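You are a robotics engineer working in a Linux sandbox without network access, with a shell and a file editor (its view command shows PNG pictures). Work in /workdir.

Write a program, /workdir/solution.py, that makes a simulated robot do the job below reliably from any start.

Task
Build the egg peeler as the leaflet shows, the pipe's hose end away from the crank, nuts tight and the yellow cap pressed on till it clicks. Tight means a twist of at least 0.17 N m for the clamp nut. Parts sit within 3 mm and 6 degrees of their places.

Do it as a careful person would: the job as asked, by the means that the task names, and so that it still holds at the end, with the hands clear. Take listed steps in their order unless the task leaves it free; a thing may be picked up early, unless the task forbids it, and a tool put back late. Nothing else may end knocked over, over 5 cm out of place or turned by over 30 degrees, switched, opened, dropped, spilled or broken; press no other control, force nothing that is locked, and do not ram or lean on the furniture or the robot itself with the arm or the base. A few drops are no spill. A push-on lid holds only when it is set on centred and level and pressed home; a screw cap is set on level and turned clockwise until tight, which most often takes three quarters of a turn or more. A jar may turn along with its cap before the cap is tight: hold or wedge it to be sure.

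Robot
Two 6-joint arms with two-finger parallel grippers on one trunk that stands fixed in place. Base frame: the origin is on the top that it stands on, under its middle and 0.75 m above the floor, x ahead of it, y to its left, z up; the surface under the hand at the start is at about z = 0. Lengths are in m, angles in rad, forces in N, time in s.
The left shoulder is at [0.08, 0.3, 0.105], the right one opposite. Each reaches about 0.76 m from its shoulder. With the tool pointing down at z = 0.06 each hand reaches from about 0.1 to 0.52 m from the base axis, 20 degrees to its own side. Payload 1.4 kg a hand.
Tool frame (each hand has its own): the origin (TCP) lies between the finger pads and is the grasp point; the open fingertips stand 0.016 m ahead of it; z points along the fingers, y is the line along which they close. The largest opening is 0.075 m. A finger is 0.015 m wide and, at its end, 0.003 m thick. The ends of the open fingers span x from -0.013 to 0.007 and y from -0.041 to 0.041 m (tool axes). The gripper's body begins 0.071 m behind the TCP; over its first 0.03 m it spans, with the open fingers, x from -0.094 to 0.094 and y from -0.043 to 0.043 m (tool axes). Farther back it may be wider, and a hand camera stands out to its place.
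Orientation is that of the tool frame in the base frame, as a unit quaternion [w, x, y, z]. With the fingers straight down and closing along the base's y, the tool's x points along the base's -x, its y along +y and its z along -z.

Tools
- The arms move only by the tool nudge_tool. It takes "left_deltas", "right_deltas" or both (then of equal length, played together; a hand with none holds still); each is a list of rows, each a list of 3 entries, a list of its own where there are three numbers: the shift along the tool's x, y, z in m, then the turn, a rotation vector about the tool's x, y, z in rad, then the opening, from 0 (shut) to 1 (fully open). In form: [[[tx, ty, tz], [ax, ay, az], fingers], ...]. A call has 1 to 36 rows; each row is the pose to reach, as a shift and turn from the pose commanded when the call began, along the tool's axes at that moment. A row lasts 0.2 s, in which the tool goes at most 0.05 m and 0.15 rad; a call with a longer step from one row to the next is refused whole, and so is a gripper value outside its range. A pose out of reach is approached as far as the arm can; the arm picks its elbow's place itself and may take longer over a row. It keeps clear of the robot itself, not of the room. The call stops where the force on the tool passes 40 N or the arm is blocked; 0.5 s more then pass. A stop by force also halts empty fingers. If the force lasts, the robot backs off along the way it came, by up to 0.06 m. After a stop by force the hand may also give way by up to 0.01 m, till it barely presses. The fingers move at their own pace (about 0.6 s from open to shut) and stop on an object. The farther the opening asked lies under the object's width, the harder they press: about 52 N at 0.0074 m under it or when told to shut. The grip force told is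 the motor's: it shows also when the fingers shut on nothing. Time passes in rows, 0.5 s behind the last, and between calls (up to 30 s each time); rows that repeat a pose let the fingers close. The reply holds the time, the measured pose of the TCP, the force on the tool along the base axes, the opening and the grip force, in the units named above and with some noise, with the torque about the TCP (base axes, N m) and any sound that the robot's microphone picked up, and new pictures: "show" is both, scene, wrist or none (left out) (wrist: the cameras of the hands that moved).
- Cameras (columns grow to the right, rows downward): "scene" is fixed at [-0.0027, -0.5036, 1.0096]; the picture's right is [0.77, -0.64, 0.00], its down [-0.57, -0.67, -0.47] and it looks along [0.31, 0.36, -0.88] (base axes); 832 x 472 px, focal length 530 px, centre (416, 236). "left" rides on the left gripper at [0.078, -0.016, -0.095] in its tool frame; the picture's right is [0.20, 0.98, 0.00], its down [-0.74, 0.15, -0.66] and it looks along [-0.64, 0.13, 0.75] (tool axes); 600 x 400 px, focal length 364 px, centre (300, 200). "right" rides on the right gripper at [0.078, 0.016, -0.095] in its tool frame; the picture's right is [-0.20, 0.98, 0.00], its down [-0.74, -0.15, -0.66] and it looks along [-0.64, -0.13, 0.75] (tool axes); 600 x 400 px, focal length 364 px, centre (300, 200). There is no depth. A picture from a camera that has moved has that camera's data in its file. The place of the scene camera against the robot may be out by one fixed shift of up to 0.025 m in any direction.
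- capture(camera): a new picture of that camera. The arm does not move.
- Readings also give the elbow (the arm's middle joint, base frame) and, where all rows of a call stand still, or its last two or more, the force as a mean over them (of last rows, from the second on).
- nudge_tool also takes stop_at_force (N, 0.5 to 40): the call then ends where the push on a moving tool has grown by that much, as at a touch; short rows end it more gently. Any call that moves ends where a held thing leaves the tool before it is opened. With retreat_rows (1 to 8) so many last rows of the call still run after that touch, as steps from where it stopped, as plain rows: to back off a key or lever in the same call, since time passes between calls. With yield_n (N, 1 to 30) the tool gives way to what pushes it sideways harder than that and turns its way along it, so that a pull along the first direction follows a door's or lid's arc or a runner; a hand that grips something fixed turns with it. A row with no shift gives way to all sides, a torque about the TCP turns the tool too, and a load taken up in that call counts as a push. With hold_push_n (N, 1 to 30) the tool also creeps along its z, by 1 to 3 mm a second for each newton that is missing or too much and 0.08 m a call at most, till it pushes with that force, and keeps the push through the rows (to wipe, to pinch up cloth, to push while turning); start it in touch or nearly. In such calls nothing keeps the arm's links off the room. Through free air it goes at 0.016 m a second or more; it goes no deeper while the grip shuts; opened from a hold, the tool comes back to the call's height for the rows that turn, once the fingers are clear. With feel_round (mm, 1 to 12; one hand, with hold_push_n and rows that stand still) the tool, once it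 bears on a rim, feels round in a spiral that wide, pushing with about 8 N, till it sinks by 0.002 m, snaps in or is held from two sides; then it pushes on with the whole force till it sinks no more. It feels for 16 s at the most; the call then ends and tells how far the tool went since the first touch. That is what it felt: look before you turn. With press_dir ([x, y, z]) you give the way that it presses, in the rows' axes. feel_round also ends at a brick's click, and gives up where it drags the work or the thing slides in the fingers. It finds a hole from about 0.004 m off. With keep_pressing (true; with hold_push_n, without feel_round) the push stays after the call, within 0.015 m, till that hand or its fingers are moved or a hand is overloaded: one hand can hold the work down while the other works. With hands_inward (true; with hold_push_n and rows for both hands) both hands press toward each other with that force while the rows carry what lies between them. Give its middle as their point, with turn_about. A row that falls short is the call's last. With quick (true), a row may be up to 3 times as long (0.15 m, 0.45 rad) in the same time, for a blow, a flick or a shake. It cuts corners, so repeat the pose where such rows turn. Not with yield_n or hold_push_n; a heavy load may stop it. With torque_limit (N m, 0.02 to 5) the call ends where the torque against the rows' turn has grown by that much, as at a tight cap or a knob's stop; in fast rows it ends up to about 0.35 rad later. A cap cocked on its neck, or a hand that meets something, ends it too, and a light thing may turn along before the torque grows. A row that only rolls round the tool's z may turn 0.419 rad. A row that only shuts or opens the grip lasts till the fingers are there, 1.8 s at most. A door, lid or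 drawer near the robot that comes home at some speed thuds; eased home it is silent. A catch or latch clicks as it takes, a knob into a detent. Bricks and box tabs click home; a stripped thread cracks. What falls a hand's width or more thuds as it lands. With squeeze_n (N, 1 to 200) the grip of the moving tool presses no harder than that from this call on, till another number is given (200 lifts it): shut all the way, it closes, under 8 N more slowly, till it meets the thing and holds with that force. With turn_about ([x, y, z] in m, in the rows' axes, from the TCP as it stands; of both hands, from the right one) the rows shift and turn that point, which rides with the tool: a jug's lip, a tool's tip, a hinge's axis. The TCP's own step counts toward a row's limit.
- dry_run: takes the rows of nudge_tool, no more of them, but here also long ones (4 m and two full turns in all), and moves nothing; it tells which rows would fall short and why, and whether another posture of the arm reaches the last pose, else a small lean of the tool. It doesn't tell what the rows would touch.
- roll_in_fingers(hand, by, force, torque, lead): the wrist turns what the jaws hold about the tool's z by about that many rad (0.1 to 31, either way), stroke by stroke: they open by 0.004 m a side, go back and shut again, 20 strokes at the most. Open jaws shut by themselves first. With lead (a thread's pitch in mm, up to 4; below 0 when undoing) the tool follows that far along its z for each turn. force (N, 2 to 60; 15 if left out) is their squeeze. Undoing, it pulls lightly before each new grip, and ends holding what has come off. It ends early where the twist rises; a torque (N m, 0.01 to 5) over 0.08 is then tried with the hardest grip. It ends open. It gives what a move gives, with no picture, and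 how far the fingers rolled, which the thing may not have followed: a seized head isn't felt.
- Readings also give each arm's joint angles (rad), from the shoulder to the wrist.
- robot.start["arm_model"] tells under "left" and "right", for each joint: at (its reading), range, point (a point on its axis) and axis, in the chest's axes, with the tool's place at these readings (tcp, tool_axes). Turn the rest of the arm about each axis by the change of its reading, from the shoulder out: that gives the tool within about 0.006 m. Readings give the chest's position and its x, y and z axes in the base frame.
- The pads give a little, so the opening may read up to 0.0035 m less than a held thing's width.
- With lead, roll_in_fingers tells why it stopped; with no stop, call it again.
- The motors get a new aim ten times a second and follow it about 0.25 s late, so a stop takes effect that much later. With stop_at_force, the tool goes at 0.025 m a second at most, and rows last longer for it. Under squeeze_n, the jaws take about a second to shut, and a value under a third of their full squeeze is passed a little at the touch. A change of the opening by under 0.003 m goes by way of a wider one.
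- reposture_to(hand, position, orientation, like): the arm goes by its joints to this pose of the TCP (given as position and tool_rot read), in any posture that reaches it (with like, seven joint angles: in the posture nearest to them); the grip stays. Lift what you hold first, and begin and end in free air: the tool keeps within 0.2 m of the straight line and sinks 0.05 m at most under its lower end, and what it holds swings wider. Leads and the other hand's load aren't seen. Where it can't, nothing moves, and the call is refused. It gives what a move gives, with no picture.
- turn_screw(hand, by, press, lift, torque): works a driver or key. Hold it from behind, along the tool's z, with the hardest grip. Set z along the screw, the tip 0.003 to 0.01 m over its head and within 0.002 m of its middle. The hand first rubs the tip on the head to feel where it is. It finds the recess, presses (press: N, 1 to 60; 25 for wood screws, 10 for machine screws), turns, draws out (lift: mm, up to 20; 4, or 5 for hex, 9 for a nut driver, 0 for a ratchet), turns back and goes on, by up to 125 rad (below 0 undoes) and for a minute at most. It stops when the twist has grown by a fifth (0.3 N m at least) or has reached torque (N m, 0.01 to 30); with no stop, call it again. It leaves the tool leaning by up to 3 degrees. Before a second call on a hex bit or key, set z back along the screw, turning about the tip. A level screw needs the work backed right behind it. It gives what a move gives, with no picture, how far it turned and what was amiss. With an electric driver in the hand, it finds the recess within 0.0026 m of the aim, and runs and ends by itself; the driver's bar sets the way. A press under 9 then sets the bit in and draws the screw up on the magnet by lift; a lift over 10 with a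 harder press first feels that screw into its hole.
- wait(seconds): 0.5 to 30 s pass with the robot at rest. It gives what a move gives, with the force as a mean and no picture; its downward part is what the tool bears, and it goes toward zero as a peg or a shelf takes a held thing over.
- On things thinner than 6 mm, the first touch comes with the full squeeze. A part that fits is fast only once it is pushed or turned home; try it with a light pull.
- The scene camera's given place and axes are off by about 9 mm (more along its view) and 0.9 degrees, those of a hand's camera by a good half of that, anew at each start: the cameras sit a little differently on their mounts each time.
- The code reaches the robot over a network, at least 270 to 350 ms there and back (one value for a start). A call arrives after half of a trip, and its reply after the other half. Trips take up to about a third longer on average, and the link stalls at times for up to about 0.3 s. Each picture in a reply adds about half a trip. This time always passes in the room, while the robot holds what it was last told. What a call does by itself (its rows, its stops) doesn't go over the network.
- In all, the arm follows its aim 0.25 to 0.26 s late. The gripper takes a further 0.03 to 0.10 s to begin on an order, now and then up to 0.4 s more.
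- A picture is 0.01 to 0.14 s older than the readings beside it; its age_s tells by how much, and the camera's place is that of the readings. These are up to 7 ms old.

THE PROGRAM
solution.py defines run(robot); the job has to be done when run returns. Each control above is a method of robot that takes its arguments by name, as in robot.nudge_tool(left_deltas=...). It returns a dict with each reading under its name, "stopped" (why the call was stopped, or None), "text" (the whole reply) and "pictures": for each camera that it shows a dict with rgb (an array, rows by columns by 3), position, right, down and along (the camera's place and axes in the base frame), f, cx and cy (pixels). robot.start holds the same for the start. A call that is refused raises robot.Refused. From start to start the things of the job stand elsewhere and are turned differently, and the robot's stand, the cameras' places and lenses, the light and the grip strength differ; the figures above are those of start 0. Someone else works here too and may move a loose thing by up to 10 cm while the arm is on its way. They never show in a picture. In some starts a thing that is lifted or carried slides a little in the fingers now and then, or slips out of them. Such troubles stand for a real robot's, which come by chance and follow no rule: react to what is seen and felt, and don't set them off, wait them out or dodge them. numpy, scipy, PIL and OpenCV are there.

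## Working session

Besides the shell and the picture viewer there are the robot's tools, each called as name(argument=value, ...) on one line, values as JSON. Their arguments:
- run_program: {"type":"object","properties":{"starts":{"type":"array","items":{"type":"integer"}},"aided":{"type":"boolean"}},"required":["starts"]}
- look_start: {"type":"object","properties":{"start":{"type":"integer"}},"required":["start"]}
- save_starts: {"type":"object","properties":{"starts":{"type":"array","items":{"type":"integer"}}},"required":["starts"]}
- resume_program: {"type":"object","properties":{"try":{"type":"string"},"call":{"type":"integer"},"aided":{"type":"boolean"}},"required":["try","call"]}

Start 0 reads:
t: 0.0
left_position: [0.3966, 0.2968, 0.1128]
left_tool_rot: [-0.012, 0.0, 1.0, -0.003]
left_contact_force: [0.5, -0.6, -0.8]
left_wrist_torque: [-0.03, -0.02, 0.01]
left_finger_gap: 0.0749
left_gripper_force: 0.1
left_joint angles: [0.007, 0.449, 0.0, 1.326, 1.391, 1.566, 0.007]
left_elbow: [0.1924, 0.3013, 0.3456]
right_position: [0.3978, -0.2968, 0.1196]
right_tool_rot: [-0.014, 0.0, 1.0, 0.002]
right_contact_force: [-0.4, 0.0, -0.3]
right_wrist_torque: [0.01, 0.01, -0.01]
right_finger_gap: 0.0747
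right_gripper_force: 0.0
right_joint angles: [0.007, 0.459, 0.0, 1.286, 1.426, 1.567, 0.007]
right_elbow: [0.1962, -0.3008, 0.3442]
chest position: [0.0, 0.0001, 0.1049]
chest axes: [[1.0, 0.0, 0.0], [0.0, 1.0, 0.0], [0.0, 0.0, 1.0]]
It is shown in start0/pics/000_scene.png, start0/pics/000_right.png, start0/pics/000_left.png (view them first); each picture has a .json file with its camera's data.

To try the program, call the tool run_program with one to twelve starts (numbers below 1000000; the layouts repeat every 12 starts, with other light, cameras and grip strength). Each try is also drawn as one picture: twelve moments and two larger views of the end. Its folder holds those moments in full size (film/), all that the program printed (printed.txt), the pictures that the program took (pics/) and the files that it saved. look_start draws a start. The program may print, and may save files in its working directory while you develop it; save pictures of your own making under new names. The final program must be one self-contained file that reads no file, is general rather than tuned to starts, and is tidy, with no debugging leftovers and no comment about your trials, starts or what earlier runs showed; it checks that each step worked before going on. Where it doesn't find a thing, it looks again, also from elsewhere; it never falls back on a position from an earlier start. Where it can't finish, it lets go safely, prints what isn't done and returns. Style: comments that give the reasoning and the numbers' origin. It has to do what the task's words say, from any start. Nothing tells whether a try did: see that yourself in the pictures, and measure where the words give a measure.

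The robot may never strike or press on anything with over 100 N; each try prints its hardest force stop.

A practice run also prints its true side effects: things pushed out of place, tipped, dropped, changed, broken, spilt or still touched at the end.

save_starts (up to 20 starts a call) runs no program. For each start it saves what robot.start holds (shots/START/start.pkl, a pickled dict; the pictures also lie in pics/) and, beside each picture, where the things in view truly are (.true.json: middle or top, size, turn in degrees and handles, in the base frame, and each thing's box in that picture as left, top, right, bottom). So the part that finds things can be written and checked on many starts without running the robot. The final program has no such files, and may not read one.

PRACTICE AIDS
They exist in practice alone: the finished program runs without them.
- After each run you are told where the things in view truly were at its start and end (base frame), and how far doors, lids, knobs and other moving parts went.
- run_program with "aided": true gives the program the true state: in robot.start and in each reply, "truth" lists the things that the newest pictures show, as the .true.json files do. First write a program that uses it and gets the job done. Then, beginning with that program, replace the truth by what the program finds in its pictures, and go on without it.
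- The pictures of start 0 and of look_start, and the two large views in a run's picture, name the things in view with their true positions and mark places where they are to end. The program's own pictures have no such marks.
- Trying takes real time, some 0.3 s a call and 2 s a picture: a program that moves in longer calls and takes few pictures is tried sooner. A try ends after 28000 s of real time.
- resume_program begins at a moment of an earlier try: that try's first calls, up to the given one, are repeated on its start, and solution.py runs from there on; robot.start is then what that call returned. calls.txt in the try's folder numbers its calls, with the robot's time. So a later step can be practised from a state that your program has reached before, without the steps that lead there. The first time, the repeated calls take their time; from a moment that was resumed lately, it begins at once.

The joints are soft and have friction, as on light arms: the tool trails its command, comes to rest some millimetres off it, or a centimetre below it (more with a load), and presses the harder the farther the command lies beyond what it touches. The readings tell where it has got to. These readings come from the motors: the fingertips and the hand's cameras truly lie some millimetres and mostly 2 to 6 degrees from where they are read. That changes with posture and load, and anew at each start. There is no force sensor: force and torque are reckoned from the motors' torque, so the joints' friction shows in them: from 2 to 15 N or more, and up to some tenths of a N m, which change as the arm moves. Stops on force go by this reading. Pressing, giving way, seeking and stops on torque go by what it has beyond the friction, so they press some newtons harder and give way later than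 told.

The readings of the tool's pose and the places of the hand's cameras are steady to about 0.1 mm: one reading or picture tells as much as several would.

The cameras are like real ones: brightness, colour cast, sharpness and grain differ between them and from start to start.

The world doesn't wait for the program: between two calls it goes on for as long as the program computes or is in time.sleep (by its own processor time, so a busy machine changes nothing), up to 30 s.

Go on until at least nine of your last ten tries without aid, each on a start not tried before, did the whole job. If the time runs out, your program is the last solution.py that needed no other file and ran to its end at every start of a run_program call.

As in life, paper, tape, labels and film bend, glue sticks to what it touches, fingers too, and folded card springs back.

```bash
cd /workdir; ls -laR . | head -50; cat start0/pics/*.json; nproc; free -g; python3 -V
```

```text
.:
total 16
drwxr-xr-x  4 agent agent 4096 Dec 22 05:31 .
drwxr-xr-x 22 root  root  4096 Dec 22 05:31 ..
drwxr-xr-x  2 agent agent 4096 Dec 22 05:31 pics
drwxr-xr-x  3 agent agent 4096 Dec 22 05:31 start0

./pics:
total 8
drwxr-xr-x 2 agent agent 4096 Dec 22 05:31 .
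drwxr-xr-x 4 agent agent 4096 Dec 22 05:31 ..

./start0:
total 12
drwxr-xr-x 3 agent agent 4096 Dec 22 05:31 .
drwxr-xr-x 4 agent agent 4096 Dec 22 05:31 ..
drwxr-xr-x 2 agent agent 4096 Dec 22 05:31 pics

./start0/pics:
total 1080
drwxr-xr-x 2 agent agent   4096 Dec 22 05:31 .
drwxr-xr-x 3 agent agent   4096 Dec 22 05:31 ..
-rw-r--r-- 1 agent agent    197 Jan  1  1970 000_left.json
-rw-r--r-- 1 agent agent 269345 Jan  1  1970 000_left.png
-rw-r--r-- 1 agent agent    201 Jan  1  1970 000_right.json
-rw-r--r-- 1 agent agent 268833 Jan  1  1970 000_right.png
-rw-r--r-- 1 agent agent    200 Jan  1  1970 000_scene.json
-rw-r--r-- 1 agent agent 543456 Jan  1  1970 000_scene.png
{"position": [0.3209, 0.2799, 0.2095], "right": [-0.2024, 0.9793, 0.0011], "down": [0.7538, 0.1551, 0.6386], "along": [0.6252, 0.1302, -0.7696], "f": 364.0, "cx": 300.0, "cy": 200.0, "age_s": 0.04}{"position": [0.3224, -0.2813, 0.2169], "right": [0.2022, 0.9794, -0.0014], "down": [0.7563, -0.1553, 0.6355], "along": [0.6222, -0.1295, -0.7721], "f": 364.0, "cx": 300.0, "cy": 200.0, "age_s": 0.047}{"position": [-0.0027, -0.5036, 1.0096], "right": [0.7662, -0.6426, 0.0], "down": [-0.5656, -0.6743, -0.4748], "along": [0.3051, 0.3638, -0.8801], "f": 530.2, "cx": 416.0, "cy": 236.0, "age_s": 0.064}2
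               total        used        free      shared  buff/cache   available
Mem:               3           0           3           0           0           3
Swap:              0           0           0
Python 3.13.15
```

View /workdir/start0/pics/000_scene.png

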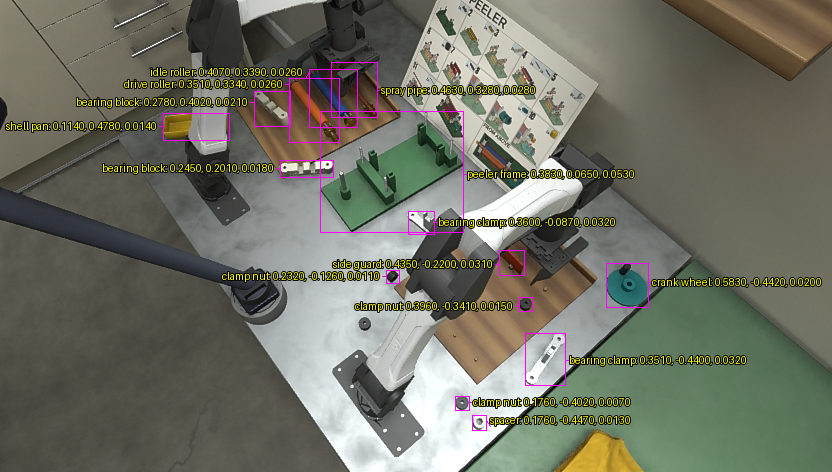

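View /workdir/start0/pics/000_right.png

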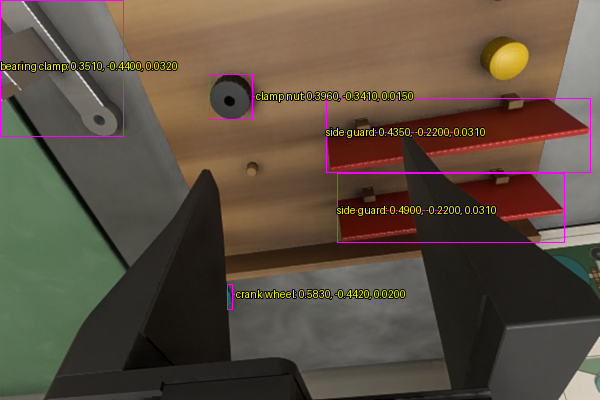

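View /workdir/start0/pics/000_left.png

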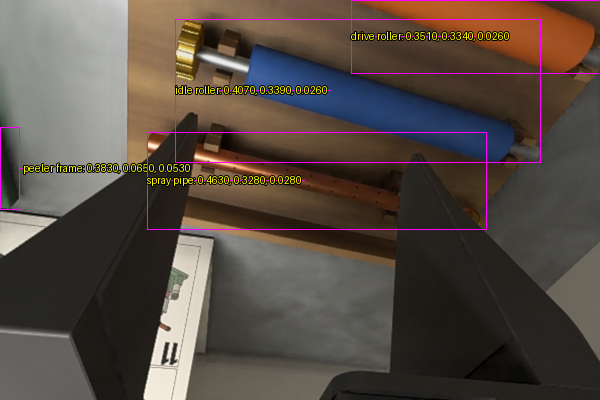

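save_starts(starts=[0,1,2,3,4,5,6,7,8,9,10,11])

```text
shots/0: start.pkl, pics/000_scene.true.json, pics/000_right.true.json, pics/000_left.true.json
shots/1: start.pkl, pics/000_scene.true.json, pics/000_right.true.json, pics/000_left.true.json
shots/2: start.pkl, pics/000_scene.true.json, pics/000_right.true.json, pics/000_left.true.json
shots/3: start.pkl, pics/000_scene.true.json, pics/000_right.true.json, pics/000_left.true.json
shots/4: start.pkl, pics/000_scene.true.json, pics/000_right.true.json, pics/000_left.true.json
shots/5: start.pkl, pics/000_scene.true.json, pics/000_right.true.json, pics/000_left.true.json
shots/6: start.pkl, pics/000_scene.true.json, pics/000_right.true.json, pics/000_left.true.json
shots/7: start.pkl, pics/000_scene.true.json, pics/000_right.true.json, pics/000_left.true.json
shots/8: start.pkl, pics/000_scene.true.json, pics/000_right.true.json, pics/000_left.true.json
shots/9: start.pkl, pics/000_scene.true.json, pics/000_right.true.json, pics/000_left.true.json
shots/10: start.pkl, pics/000_scene.true.json, pics/000_right.true.json, pics/000_left.true.json
shots/11: start.pkl, pics/000_scene.true.json, pics/000_right.true.json, pics/000_left.true.json
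```

```bash
cd /workdir; ls -R shots/0; cat shots/0/pics/000_scene.true.json; echo; cat shots/0/pics/000_right.true.json; python3 -c "
import pickle
d=pickle.load(open('shots/0/start.pkl','rb'))
for k,v in d.items():
    if k=='pictures':
        for c,p in v.items(): print(c,{a:(b if a!='rgb' else b.shape) for a,b in p.items()})
    else: print(k,repr(v))
"; pip list 2>/dev/null
```

```text
shots/0:
pics
start.pkl

shots/0/pics:
000_left.json
000_left.png
000_left.true.json
000_right.json
000_right.png
000_right.true.json
000_scene.json
000_scene.png
000_scene.true.json
{"time_s": 0.0, "things": [{"name": "peeler frame", "centre": [0.383, 0.065, 0.053], "size": [0.3, 0.13, 0.105], "yaw": 176.0, "tilt": 0, "foot_top_z": [0.0, 0.105], "box": [320, 111, 463, 232]}, {"name": "shell pan", "centre": [0.114, 0.478, 0.014], "size": [0.144, 0.054, 0.028], "yaw": -31.0, "tilt": 0, "foot_top_z": [0.0, 0.028], "box": [163, 113, 229, 140]}, {"name": "bearing block", "centre": [0.278, 0.402, 0.021], "size": [0.022, 0.116, 0.026], "yaw": 6.0, "tilt": 0, "foot_top_z": [0.008, 0.034], "box": [254, 91, 290, 126]}, {"name": "bearing block", "centre": [0.245, 0.201, 0.018], "size": [0.022, 0.116, 0.026], "yaw": -122.0, "tilt": 10, "foot_top_z": [-0.001, 0.037], "box": [280, 160, 333, 177]}, {"name": "drive roller", "centre": [0.351, 0.334, 0.026], "size": [0.226, 0.024, 0.024], "yaw": -95.0, "tilt": 11, "foot_top_z": [0.012, 0.04], "box": [289, 78, 339, 142]}, {"name": "idle roller", "centre": [0.407, 0.339, 0.026], "size": [0.205, 0.024, 0.024], "yaw": -95.0, "tilt": 11, "foot_top_z": [0.012, 0.04], "box": [309, 69, 357, 127]}, {"name": "spray pipe", "centre": [0.463, 0.328, 0.028], "size": [0.218, 0.019, 0.019], "yaw": -95.0, "tilt": 8, "foot_top_z": [0.017, 0.039], "box": [331, 62, 377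, 117]}, {"name": "bearing clamp", "centre": [0.36, -0.087, 0.032], "size": [0.022, 0.116, 0.064], "yaw": -174.0, "tilt": 0, "foot_top_z": [0.0, 0.064], "box": [408, 211, 434, 234]}, {"name": "side guard", "centre": [0.435, -0.22, 0.031], "size": [0.137, 0.004, 0.042], "yaw": -90.0, "tilt": 0, "foot_top_z": [0.01, 0.052], "box": [499, 250, 524, 275]}, {"name": "bearing clamp", "centre": [0.351, -0.44, 0.032], "size": [0.022, 0.116, 0.064], "yaw": 102.0, "tilt": 0, "foot_top_z": [0.0, 0.064], "box": [525, 333, 565, 385]}, {"name": "side guard", "centre": [0.49, -0.22, 0.031], "size": [0.137, 0.004, 0.042], "yaw": -90.0, "tilt": 0, "foot_top_z": [0.01, 0.052]}, {"name": "spacer", "centre": [0.176, -0.447, 0.013], "size": [0.022, 0.022, 0.026], "yaw": -59.0, "tilt": 0, "foot_top_z": [0.0, 0.026], "box": [472, 415, 486, 430]}, {"name": "crank wheel", "centre": [0.583, -0.442, 0.02], "size": [0.08, 0.08, 0.04], "yaw": 58.0, "tilt": 0, "foot_top_z": [0.0, 0.04], "box": [606, 263, 648, 307]}, {"name": "clamp nut", "centre": [0.176, -0.402, 0.007], "size": [0.023, 0.023, 0.014], "yaw": 164.0, "tilt": 0, "foot_top_z": [0.0, 0.014], "box": [455, 396, 469, 410]}, {"name": "clamp nut", "centre": [0.396, -0.341, 0.015], "size": [0.023, 0.023, 0.014], "yaw": 111.0, "tilt": 0, "foot_top_z": [0.008, 0.022], "box": [519, 297, 532, 311]}, {"name": "clamp nut", "centre": [0.232, -0.126, 0.011], "size": [0.023, 0.023, 0.014], "yaw": -174.0, "tilt": 90, "foot_top_z": [-0.004, 0.026], "box": [386, 270, 399, 283]}]}
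{"time_s": 0.0, "things": [{"name": "peeler frame", "centre": [0.383, 0.065, 0.053], "size": [0.3, 0.13, 0.105], "yaw": 176.0, "tilt": 0, "foot_top_z": [0.0, 0.105]}, {"name": "shell pan", "centre": [0.114, 0.478, 0.014], "size": [0.144, 0.054, 0.028], "yaw": -31.0, "tilt": 0, "foot_top_z": [0.0, 0.028]}, {"name": "bearing block", "centre": [0.278, 0.402, 0.021], "size": [0.022, 0.116, 0.026], "yaw": 6.0, "tilt": 0, "foot_top_z": [0.008, 0.034]}, {"name": "bearing block", "centre": [0.245, 0.201, 0.018], "size": [0.022, 0.116, 0.026], "yaw": -122.0, "tilt": 10, "foot_top_z": [-0.001, 0.037]}, {"name": "drive roller", "centre": [0.351, 0.334, 0.026], "size": [0.226, 0.024, 0.024], "yaw": -95.0, "tilt": 11, "foot_top_z": [0.012, 0.04]}, {"name": "idle roller", "centre": [0.407, 0.339, 0.026], "size": [0.205, 0.024, 0.024], "yaw": -95.0, "tilt": 11, "foot_top_z": [0.012, 0.04]}, {"name": "spray pipe", "centre": [0.463, 0.328, 0.028], "size": [0.218, 0.019, 0.019], "yaw": -95.0, "tilt": 8, "foot_top_z": [0.017, 0.039]}, {"name": "bearing clamp", "centre": [0.36, -0.087, 0.032], "size": [0.022, 0.116, 0.064], "yaw": -174.0, "tilt": 0, "foot_top_z": [0.0, 0.064]}, {"name": "side guard", "centre": [0.435, -0.22, 0.031], "size": [0.137, 0.004, 0.042], "yaw": -90.0, "tilt": 0, "foot_top_z": [0.01, 0.052], "box": [326, 98, 590, 172]}, {"name": "bearing clamp", "centre": [0.351, -0.44, 0.032], "size": [0.022, 0.116, 0.064], "yaw": 102.0, "tilt": 0, "foot_top_z": [0.0, 0.064], "box": [0, 0, 123, 136]}, {"name": "side guard", "centre": [0.49, -0.22, 0.031], "size": [0.137, 0.004, 0.042], "yaw": -90.0, "tilt": 0, "foot_top_z": [0.01, 0.052], "box": [337, 173, 564, 242]}, {"name": "spacer", "centre": [0.176, -0.447, 0.013], "size": [0.022, 0.022, 0.026], "yaw": -59.0, "tilt": 0, "foot_top_z":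 [0.0, 0.026]}, {"name": "crank wheel", "centre": [0.583, -0.442, 0.02], "size": [0.08, 0.08, 0.04], "yaw": 58.0, "tilt": 0, "foot_top_z": [0.0, 0.04], "box": [227, 284, 232, 309]}, {"name": "clamp nut", "centre": [0.176, -0.402, 0.007], "size": [0.023, 0.023, 0.014], "yaw": 164.0, "tilt": 0, "foot_top_z": [0.0, 0.014]}, {"name": "clamp nut", "centre": [0.396, -0.341, 0.015], "size": [0.023, 0.023, 0.014], "yaw": 111.0, "tilt": 0, "foot_top_z": [0.008, 0.022], "box": [209, 74, 252, 119]}, {"name": "clamp nut", "centre": [0.232, -0.126, 0.011], "size": [0.023, 0.023, 0.014], "yaw": -174.0, "tilt": 90, "foot_top_z": [-0.004, 0.026]}]}stopped None
text 't: 0.0\nleft_position: [0.3966, 0.2968, 0.1128]\nleft_tool_rot: [-0.012, 0.0, 1.0, -0.003]\nleft_contact_force: [0.5, -0.6, -0.8]\nleft_wrist_torque: [-0.03, -0.02, 0.01]\nleft_finger_gap: 0.0749\nleft_gripper_force: 0.1\nleft_joint angles: [0.007, 0.449, 0.0, 1.326, 1.391, 1.566, 0.007]\nleft_elbow: [0.1924, 0.3013, 0.3456]\nright_position: [0.3978, -0.2968, 0.1196]\nright_tool_rot: [-0.014, 0.0, 1.0, 0.002]\nright_contact_force: [-0.4, 0.0, -0.3]\nright_wrist_torque: [0.01, 0.01, -0.01]\nright_finger_gap: 0.0747\nright_gripper_force: 0.0\nright_joint angles: [0.007, 0.459, 0.0, 1.286, 1.426, 1.567, 0.007]\nright_elbow: [0.1962, -0.3008, 0.3442]\nchest position: [0.0, 0.0001, 0.1049]\nchest axes: [[1.0, 0.0, 0.0], [0.0, 1.0, 0.0], [0.0, 0.0, 1.0]]'
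t 0.0
left_position [0.3966, 0.2968, 0.1128]
left_tool_rot [-0.012, 0.0, 1.0, -0.003]
left_contact_force [0.5, -0.6, -0.8]
left_wrist_torque [-0.03, -0.02, 0.01]
left_finger_gap 0.0749
left_gripper_force 0.1
left_joint angles [0.007, 0.449, 0.0, 1.326, 1.391, 1.566, 0.007]
left_elbow [0.1924, 0.3013, 0.3456]
right_position [0.3978, -0.2968, 0.1196]
right_tool_rot [-0.014, 0.0, 1.0, 0.002]
right_contact_force [-0.4, 0.0, -0.3]
right_wrist_torque [0.01, 0.01, -0.01]
right_finger_gap 0.0747
right_gripper_force 0.0
right_joint angles [0.007, 0.459, 0.0, 1.286, 1.426, 1.567, 0.007]
right_elbow [0.1962, -0.3008, 0.3442]
chest position [0.0, 0.0001, 0.1049]
chest axes [[1.0, 0.0, 0.0], [0.0, 1.0, 0.0], [0.0, 0.0, 1.0]]
scene {'position': array([-0.0027, -0.5036,  1.0096]), 'right': array([ 0.7662, -0.6426,  0.    ]), 'down': array([-0.5656, -0.6743, -0.4748]), 'along': array([ 0.3051,  0.3638, -0.8801]), 'f': 530.2, 'cx': 416.0, 'cy': 236.0, 'age_s': 0.064, 'rgb': (472, 832, 3)}
right {'position': array([ 0.3224, -0.2813,  0.2169]), 'right': array([ 0.2022,  0.9794, -0.0014]), 'down': array([ 0.7563, -0.1553,  0.6355]), 'along': array([ 0.6222, -0.1295, -0.7721]), 'f': 364.0, 'cx': 300.0, 'cy': 200.0, 'age_s': 0.047, 'rgb': (400, 600, 3)}
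left {'position': array([0.3209, 0.2799, 0.2095]), 'right': array([-0.2024,  0.9793,  0.0011]), 'down': array([0.7538, 0.1551, 0.6386]), 'along': array([ 0.6252,  0.1302, -0.7696]), 'f': 364.0, 'cx': 300.0, 'cy': 200.0, 'age_s': 0.04, 'rgb': (400, 600, 3)}
arm_model {'left': {'at': [0.00663, 0.44838, 0.0, 1.32715, 1.39085, 1.56626, 0.00611], 'range': [[-2.58309, 3.01942], [-1.53589, 2.05949], [0.0, 0.0], [0.03491, 3.05433], [-1.53589, 1.53589], [0.03491, 3.10669], [-2.05949, 2.05949]], 'point': [[0.06, 0.3, -0.0409], [0.08, 0.2998, 0.0], [0.08, 0.2998, 0.0], [0.1944, 0.2991, 0.2379], [0.4465, 0.2974, 0.2469], [0.4842, 0.2972, 0.172], [0.4438, 0.2973, 0.1376]], 'axis': [[0.0, 0.0, -1.0], [0.0067, 1.0, 0.0], [0.0, 0.0, 0.0], [0.0067, 1.0, 0.0], [0.0067, 1.0, 0.0], [0.9997, -0.0067, -0.0247], [0.0247, 0.0045, 0.9997]], 'slides': [False, False, False, False, False, False, False], 'tcp': [0.3966, 0.2967, 0.0078], 'tool_axes': [[-0.9997, 0.0005, 0.0247], [0.0004, 1.0, -0.0045], [-0.0247, -0.0045, -0.9997]]}, 'right': {'at': [0.00681, 0.45867, 0.0, 1.28578, 1.42558, 1.56713, 0.00646], 'range': [[-2.58309, 3.01942], [-1.53589, 2.05949], [0.0, 0.0], [0.03491, 3.05433], [-1.53589, 1.53589], [0.03491, 3.10669], [-2.05949, 2.05949]], 'point': [[0.06, -0.3, -0.0409], [0.08, -0.2998, 0.0], [0.08, -0.2998, 0.0], [0.1969, -0.299, 0.2367], [0.4486, -0.2973, 0.2535], [0.486, -0.2971, 0.1784], [0.4455, -0.2972, 0.1442]], 'axis': [[0.0, 0.0, 1.0], [-0.0068, 1.0, 0.0], [0.0, 0.0, 0.0], [-0.0068, 1.0, 0.0], [-0.0068, 1.0, 0.0], [-0.9996, -0.0068, 0.0284], [-0.0285, 0.0034, -0.9996]], 'slides': [False, False, False, False, False, False, False], 'tcp': [0.3978, -0.2968, 0.0145], 'tool_axes': [[-0.9996, -0.0003, 0.0285], [-0.0002, 1.0, 0.0034], [-0.0285, 0.0034, -0.9996]]}}
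```

View /workdir/shots/0/pics/000_scene.png

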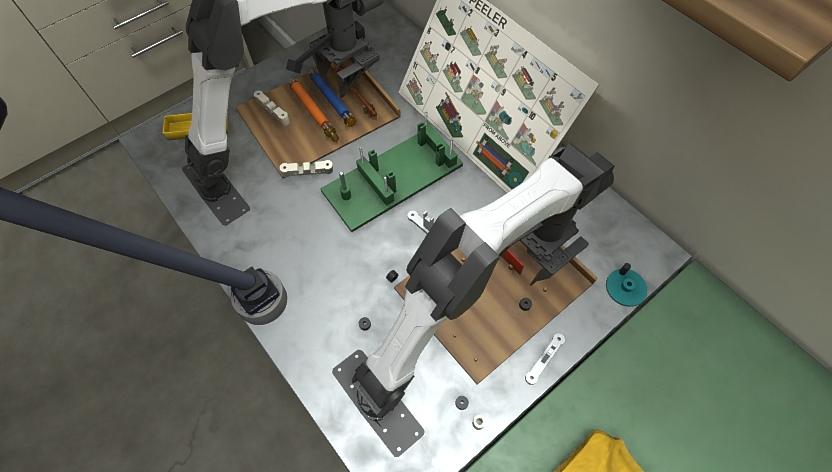

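```bash
cd /workdir; mkdir -p v; python3 -c "
from PIL import Image
for g in range(3):
    M=Image.new('RGB',(1664,944))
    for i in range(4):
        M.paste(Image.open(f'shots/{g*4+i}/pics/000_scene.png'),((i%2)*832,(i//2)*472))
    M.save(f'v/m{g}.png')
"
python3 -c "
import json
for s in range(12):
    seen={}
    for c in ['scene','left','right']:
        for t in json.load(open(f'shots/{s}/pics/000_{c}.true.json'))['things']:
            seen[(t['name'],tuple(t['centre']))]=t
    print('---',s)
    for k,t in sorted(seen.items()): print('  ',t['name'],t['centre'],t['yaw'],t['tilt'],t['foot_top_z'], t['size'] if s==1 else '')
"; python3 -m pip list 2>/dev/null; python3 -c "import cv2,scipy,numpy;print(cv2.__version__,scipy.__version__,numpy.__version__)"; which gcc g++ cc clang
```

```text
--- 0
   bearing block [0.245, 0.201, 0.018] -122.0 10 [-0.001, 0.037] 
   bearing block [0.278, 0.402, 0.021] 6.0 0 [0.008, 0.034] 
   bearing clamp [0.351, -0.44, 0.032] 102.0 0 [0.0, 0.064] 
   bearing clamp [0.36, -0.087, 0.032] -174.0 0 [0.0, 0.064] 
   clamp nut [0.176, -0.402, 0.007] 164.0 0 [0.0, 0.014] 
   clamp nut [0.232, -0.126, 0.011] -174.0 90 [-0.004, 0.026] 
   clamp nut [0.396, -0.341, 0.015] 111.0 0 [0.008, 0.022] 
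   crank wheel [0.583, -0.442, 0.02] 58.0 0 [0.0, 0.04] 
   drive roller [0.351, 0.334, 0.026] -95.0 11 [0.012, 0.04] 
   idle roller [0.407, 0.339, 0.026] -95.0 11 [0.012, 0.04] 
   peeler frame [0.383, 0.065, 0.053] 176.0 0 [0.0, 0.105] 
   shell pan [0.114, 0.478, 0.014] -31.0 0 [0.0, 0.028] 
   side guard [0.435, -0.22, 0.031] -90.0 0 [0.01, 0.052] 
   side guard [0.49, -0.22, 0.031] -90.0 0 [0.01, 0.052] 
   spacer [0.176, -0.447, 0.013] -59.0 0 [0.0, 0.026] 
   spray pipe [0.463, 0.328, 0.028] -95.0 8 [0.017, 0.039] 
--- 1
   bearing block [0.171, 0.212, 0.018] -123.0 5 [0.0, 0.036] [0.022, 0.116, 0.026]
   bearing block [0.449, 0.077, 0.013] 178.0 0 [0.0, 0.026] [0.022, 0.116, 0.026]
   bearing clamp [0.09, -0.423, 0.032] 176.0 0 [0.0, 0.064] [0.022, 0.116, 0.064]
   bearing clamp [0.352, -0.307, 0.04] 117.0 0 [0.008, 0.072] [0.022, 0.116, 0.064]
   clamp nut [0.09, 0.031, 0.007] 93.0 0 [0.0, 0.014] [0.023, 0.023, 0.014]
   clamp nut [0.211, 0.006, 0.007] -21.0 0 [0.0, 0.014] [0.023, 0.023, 0.014]
   crank wheel [0.413, -0.432, 0.028] 55.0 0 [0.008, 0.048] [0.08, 0.08, 0.04]
   drive roller [0.353, 0.309, 0.026] -88.0 11 [0.012, 0.04] [0.226, 0.024, 0.024]
   idle roller [0.408, 0.322, 0.026] -88.0 11 [0.012, 0.04] [0.205, 0.024, 0.024]
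   peeler frame [0.33, -0.005, 0.053] -90.0 0 [0.0, 0.105] [0.3, 0.13, 0.105]
   shell pan [0.162, 0.427, 0.018] 47.0 9 [0.0, 0.036] [0.144, 0.054, 0.028]
   side guard [0.435, -0.27, 0.031] -90.0 0 [0.01, 0.052] [0.137, 0.004, 0.042]
   side guard [0.49, -0.27, 0.031] -90.0 0 [0.01, 0.052] [0.137, 0.004, 0.042]
   spacer [0.25, -0.245, 0.021] 12.0 0 [0.008, 0.034] [0.022, 0.022, 0.026]
   spindle cap [0.148, -0.379, 0.008] 147.0 0 [0.0, 0.016] [0.02, 0.02, 0.016]
   spray pipe [0.465, 0.318, 0.028] -88.0 8 [0.017, 0.039] [0.218, 0.019, 0.019]
--- 2
   bearing block [0.131, 0.153, 0.013] 131.0 0 [0.0, 0.026] 
   bearing block [0.368, 0.578, 0.013] 95.0 0 [0.0, 0.026] 
   bearing clamp [0.146, -0.013, 0.032] 169.0 0 [0.0, 0.064] 
   bearing clamp [0.315, -0.399, 0.032] -61.0 0 [0.0, 0.064] 
   clamp nut [0.21, -0.161, 0.011] 3.0 24 [0.0, 0.022] 
   clamp nut [0.295, -0.206, 0.015] 171.0 0 [0.008, 0.022] 
   clamp nut [0.36, -0.202, 0.015] 69.0 0 [0.008, 0.022] 
   clamp nut [0.383, -0.149, 0.015] 29.0 0 [0.008, 0.022] 
   crank wheel [0.501, -0.381, 0.024] 43.0 6 [-0.002, 0.05] 
   drive roller [0.369, 0.408, 0.026] -90.0 11 [0.012, 0.04] 
   idle roller [0.424, 0.418, 0.026] -90.0 11 [0.012, 0.04] 
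   peeler frame [0.331, 0.107, 0.053] -100.0 0 [0.0, 0.105] 
   shell pan [0.27, 0.375, 0.022] 39.0 0 [0.008, 0.036] 
   side guard [0.435, -0.17, 0.031] -90.0 0 [0.01, 0.052] 
   side guard [0.49, -0.17, 0.031] -90.0 0 [0.01, 0.052] 
   spray pipe [0.569, 0.449, 0.009] 103.0 11 [-0.002, 0.021] 
--- 3
   bearing block [0.111, -0.133, 0.013] 66.0 0 [0.0, 0.026] 
   bearing block [0.256, 0.049, 0.018] 167.0 5 [0.0, 0.036] 
   bearing clamp [0.114, -0.465, 0.032] 66.0 0 [0.0, 0.064] 
   bearing clamp [0.277, -0.105, 0.032] 140.0 0 [0.0, 0.064] 
   clamp nut [0.301, -0.317, 0.015] -125.0 0 [0.008, 0.022] 
   clamp nut [0.343, -0.563, 0.011] 177.0 90 [-0.004, 0.026] 
   clamp nut [0.378, -0.606, 0.007] -161.0 0 [0.0, 0.014] 
   crank wheel [0.321, -0.398, 0.028] -83.0 0 [0.008, 0.048] 
   drive roller [0.369, 0.208, 0.026] -90.0 11 [0.012, 0.04] 
   idle roller [0.424, 0.219, 0.026] -90.0 11 [0.012, 0.04] 
   peeler frame [0.452, -0.1, 0.053] 94.0 0 [0.0, 0.105] 
   shell pan [0.263, 0.173, 0.022] -17.0 0 [0.008, 0.036] 
   side guard [0.435, -0.37, 0.031] -90.0 0 [0.01, 0.052] 
   side guard [0.49, -0.37, 0.031] -90.0 0 [0.01, 0.052] 
   spacer [0.192, -0.421, 0.01] 78.0 90 [-0.004, 0.025] 
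   spray pipe [0.481, 0.213, 0.028] -90.0 8 [0.017, 0.039] 
--- 4
   bearing block [0.318, 0.248, 0.021] 0.0 0 [0.008, 0.034] 
   bearing block [0.345, 0.471, 0.013] 87.0 0 [0.0, 0.026] 
   bearing clamp [0.111, -0.471, 0.032] 164.0 0 [0.0, 0.064] 
   bearing clamp [0.185, -0.292, 0.032] 3.0 0 [0.0, 0.064] 
   clamp nut [0.216, -0.496, 0.007] 178.0 0 [0.0, 0.014] 
   clamp nut [0.245, 0.039, 0.007] -159.0 0 [0.0, 0.014] 
   clamp nut [0.325, -0.23, 0.015] 145.0 0 [0.008, 0.022] 
   crank wheel [0.409, -0.442, 0.028] 166.0 0 [0.008, 0.048] 
   drive roller [0.369, 0.308, 0.026] -90.0 11 [0.012, 0.04] 
   idle roller [0.424, 0.319, 0.026] -90.0 11 [0.012, 0.04] 
   peeler frame [0.384, 0.002, 0.053] 107.0 0 [0.0, 0.105] 
   shell pan [0.19, 0.279, 0.019] 111.0 6 [0.0, 0.038] 
   side guard [0.435, -0.27, 0.031] -90.0 0 [0.01, 0.052] 
   side guard [0.49, -0.27, 0.031] -90.0 0 [0.01, 0.052] 
   spacer [0.599, -0.247, 0.013] 178.0 0 [0.0, 0.026] 
   spray pipe [0.481, 0.313, 0.028] -90.0 8 [0.017, 0.039] 
--- 5
   bearing block [0.115, -0.018, 0.013] -24.0 0 [0.0, 0.026] 
   bearing block [0.196, 0.401, 0.018] -127.0 7 [0.0, 0.037] 
   bearing clamp [0.321, -0.252, 0.04] -168.0 0 [0.008, 0.072] 
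   bearing clamp [0.469, -0.077, 0.032] 126.0 0 [0.0, 0.064] 
   clamp nut [0.117, -0.437, 0.007] -35.0 0 [0.0, 0.014] 
   clamp nut [0.173, -0.108, 0.007] 95.0 0 [0.0, 0.014] 
   clamp nut [0.216, -0.071, 0.007] -114.0 0 [0.0, 0.014] 
   crank wheel [0.414, -0.422, 0.028] 44.0 0 [0.008, 0.048] 
   drive roller [0.369, 0.308, 0.026] -90.0 11 [0.012, 0.04] 
   idle roller [0.424, 0.319, 0.026] -90.0 11 [0.012, 0.04] 
   peeler frame [0.33, -0.005, 0.053] -90.0 0 [0.0, 0.105] 
   shell pan [0.16, 0.235, 0.014] -97.0 0 [0.0, 0.028] 
   side guard [0.435, -0.27, 0.031] -90.0 0 [0.01, 0.052] 
   side guard [0.49, -0.27, 0.031] -90.0 0 [0.01, 0.052] 
   spacer [0.52, -0.26, 0.021] -66.0 0 [0.008, 0.034] 
   spray pipe [0.312, 0.331, 0.018] 93.0 0 [0.008, 0.027] 
--- 6
   bearing block [0.075, 0.094, 0.013] 90.0 0 [0.0, 0.026] 
   bearing block [0.258, 0.138, 0.021] 167.0 0 [0.008, 0.034] 
   bearing clamp [0.305, -0.357, 0.04] 0.0 0 [0.008, 0.072] 
   bearing clamp [0.328, -0.529, 0.04] 141.0 0 [0.008, 0.072] 
   clamp nut [0.18, -0.297, 0.007] -37.0 0 [0.0, 0.014] 
   clamp nut [0.228, -0.552, 0.012] 84.0 31 [0.0, 0.024] 
   clamp nut [0.417, -0.574, 0.007] -3.0 0 [0.0, 0.014] 
   crank wheel [0.45, -0.493, 0.028] 0.0 0 [0.008, 0.048] 
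   drive roller [0.369, 0.208, 0.026] -90.0 11 [0.012, 0.04] 
   idle roller [0.424, 0.219, 0.026] -90.0 11 [0.012, 0.04] 
   peeler frame [0.33, -0.121, 0.053] 38.0 0 [0.0, 0.105] 
   shell pan [0.232, 0.314, 0.022] -120.0 0 [0.008, 0.036] 
   side guard [0.435, -0.37, 0.031] -90.0 0 [0.01, 0.052] 
   side guard [0.49, -0.37, 0.031] -90.0 0 [0.01, 0.052] 
   spacer [0.256, -0.497, 0.021] 134.0 0 [0.008, 0.034] 
   spray pipe [0.481, 0.213, 0.028] -90.0 8 [0.017, 0.039] 
--- 7
   bearing block [0.212, 0.303, 0.02] -56.0 8 [-0.001, 0.041] 
   bearing block [0.315, 0.471, 0.021] 1.0 0 [0.008, 0.034] 
   bearing clamp [0.272, -0.004, 0.032] 89.0 0 [0.0, 0.064] 
   bearing clamp [0.312, -0.113, 0.04] -86.0 0 [0.008, 0.072] 
   clamp nut [0.104, -0.118, 0.007] -79.0 0 [0.0, 0.014] 
   clamp nut [0.121, -0.175, 0.007] 17.0 0 [0.0, 0.014] 
   clamp nut [0.407, -0.22, 0.015] 3.0 0 [0.008, 0.022] 
   crank wheel [0.416, -0.339, 0.028] -47.0 0 [0.008, 0.048] 
   drive roller [0.367, 0.407, 0.026] -89.0 11 [0.012, 0.04] 
   idle roller [0.422, 0.418, 0.026] -89.0 11 [0.012, 0.04] 
   peeler frame [0.343, 0.162, 0.053] -175.0 0 [0.0, 0.105] 
   shell pan [0.19, 0.46, 0.02] 48.0 5 [0.0, 0.04] 
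   side guard [0.435, -0.17, 0.031] -90.0 0 [0.01, 0.052] 
   side guard [0.49, -0.17, 0.031] -90.0 0 [0.01, 0.052] 
   spacer [0.16, -0.055, 0.013] -5.0 0 [0.0, 0.026] 
   spray pipe [0.479, 0.413, 0.028] -89.0 8 [0.017, 0.039] 
--- 8
   bearing block [0.175, 0.373, 0.018] 135.0 6 [0.0, 0.036] 
   bearing block [0.469, 0.216, 0.013] 70.0 0 [0.0, 0.026] 
   bearing clamp [0.226, -0.345, 0.032] -62.0 0 [0.0, 0.064] 
   bearing clamp [0.49, 0.066, 0.032] -22.0 0 [0.0, 0.064] 
   clamp nut [0.056, -0.166, 0.007] 80.0 0 [0.0, 0.014] 
   clamp nut [0.162, -0.065, 0.007] -131.0 0 [0.0, 0.014] 
   clamp nut [0.197, 0.142, 0.007] 150.0 0 [0.0, 0.014] 
   crank wheel [0.463, -0.323, 0.024] -66.0 6 [-0.001, 0.05] 
   drive roller [0.35, 0.468, 0.026] -86.0 11 [0.012, 0.04] 
   idle roller [0.404, 0.482, 0.026] -85.0 11 [0.012, 0.04] 
   peeler frame [0.321, 0.164, 0.053] -89.0 0 [0.0, 0.105] 
   shell pan [0.154, 0.501, 0.019] 0.0 4 [0.0, 0.038] 
   side guard [0.419, -0.113, 0.031] -90.0 0 [0.01, 0.052] 
   side guard [0.474, -0.113, 0.031] -90.0 0 [0.01, 0.052] 
   spacer [0.202, 0.245, 0.013] 137.0 0 [0.0, 0.026] 
   spray pipe [0.47, 0.577, 0.015] -72.0 12 [0.0, 0.029] 
--- 9
   bearing block [0.212, 0.392, 0.021] -78.0 0 [0.008, 0.034] 
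   bearing block [0.58, 0.426, 0.013] 174.0 0 [0.0, 0.026] 
   bearing clamp [0.117, -0.195, 0.032] -118.0 0 [0.0, 0.064] 
   bearing clamp [0.254, -0.24, 0.04] -165.0 0 [0.008, 0.072] 
   clamp nut [0.129, 0.074, 0.007] -51.0 0 [0.0, 0.014] 
   clamp nut [0.212, -0.396, 0.007] -160.0 0 [0.0, 0.014] 
   clamp nut [0.411, -0.352, 0.012] -117.0 34 [-0.002, 0.026] 
   crank wheel [0.532, -0.201, 0.02] 147.0 0 [0.0, 0.04] 
   drive roller [0.319, 0.408, 0.026] -90.0 11 [0.012, 0.04] 
   idle roller [0.374, 0.419, 0.026] -90.0 11 [0.012, 0.04] 
   peeler frame [0.275, 0.075, 0.053] -89.0 0 [0.0, 0.105] 
   shell pan [0.163, 0.469, 0.021] 11.0 6 [0.0, 0.043] 
   side guard [0.385, -0.17, 0.031] -90.0 0 [0.01, 0.052] 
   side guard [0.44, -0.17, 0.031] -90.0 0 [0.01, 0.052] 
   spacer [0.173, -0.023, 0.013] -165.0 0 [0.0, 0.026] 
   spray pipe [0.458, 0.363, 0.018] 88.0 0 [0.008, 0.027] 
--- 10
   bearing block [0.319, 0.43, 0.021] -166.0 0 [0.008, 0.034] 
   bearing clamp [0.188, -0.063, 0.032] -7.0 0 [0.0, 0.064] 
   bearing clamp [0.291, -0.278, 0.04] 179.0 0 [0.008, 0.072] 
   clamp nut [0.118, -0.172, 0.007] 99.0 0 [0.0, 0.014] 
   clamp nut [0.186, -0.453, 0.007] 24.0 0 [0.0, 0.014] 
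   clamp nut [0.189, -0.382, 0.007] 176.0 0 [0.0, 0.014] 
   clamp nut [0.322, -0.437, 0.015] 176.0 0 [0.008, 0.022] 
   crank wheel [0.406, -0.467, 0.025] -12.0 8 [-0.001, 0.051] 
   drive roller [0.369, 0.308, 0.026] -90.0 11 [0.012, 0.04] 
   idle roller [0.424, 0.319, 0.026] -90.0 11 [0.012, 0.04] 
   peeler frame [0.307, -0.017, 0.053] -93.0 0 [0.0, 0.105] 
   shell pan [0.234, 0.449, 0.021] -76.0 5 [0.0, 0.042] 
   side guard [0.435, -0.27, 0.031] -90.0 0 [0.01, 0.052] 
   side guard [0.49, -0.27, 0.031] -90.0 0 [0.01, 0.052] 
   spindle cap [0.596, -0.249, 0.008] 112.0 0 [0.0, 0.016] 
   spray pipe [0.5, -0.025, 0.01] 86.0 0 [0.0, 0.019] 
--- 11
   bearing block [0.148, 0.413, 0.013] 5.0 0 [0.0, 0.026] 
   bearing block [0.318, 0.348, 0.021] 0.0 0 [0.008, 0.034] 
   bearing clamp [0.349, -0.073, 0.034] -90.0 22 [0.0, 0.068] 
   clamp nut [0.219, -0.057, 0.007] -70.0 0 [0.0, 0.014] 
   clamp nut [0.229, 0.023, 0.007] -17.0 0 [0.0, 0.014] 
   clamp nut [0.27, -0.398, 0.007] 92.0 0 [0.0, 0.014] 
   clamp nut [0.271, -0.263, 0.015] -158.0 0 [0.008, 0.022] 
   crank wheel [0.409, -0.312, 0.028] 65.0 0 [0.008, 0.048] 
   drive roller [0.369, 0.408, 0.026] -90.0 11 [0.012, 0.04] 
   idle roller [0.424, 0.419, 0.026] -90.0 11 [0.012, 0.04] 
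   peeler frame [0.358, 0.14, 0.053] 172.0 0 [0.0, 0.105] 
   shell pan [0.255, 0.45, 0.022] -90.0 0 [0.008, 0.036] 
   side guard [0.435, -0.17, 0.031] -90.0 0 [0.01, 0.052] 
   side guard [0.49, -0.17, 0.031] -90.0 0 [0.01, 0.052] 
   spacer [0.14, 0.101, 0.013] 121.0 0 [0.0, 0.026] 
   spray pipe [0.481, 0.413, 0.028] -90.0 8 [0.017, 0.039] 
4.12.0 1.16.1 2.3.5which: no gcc in (/usr/local/sbin:/usr/local/bin:/usr/sbin:/usr/bin:/sbin:/bin)
which: no g++ in (/usr/local/sbin:/usr/local/bin:/usr/sbin:/usr/bin:/sbin:/bin)
which: no cc in (/usr/local/sbin:/usr/local/bin:/usr/sbin:/usr/bin:/sbin:/bin)
which: no clang in (/usr/local/sbin:/usr/local/bin:/usr/sbin:/usr/bin:/sbin:/bin)
```

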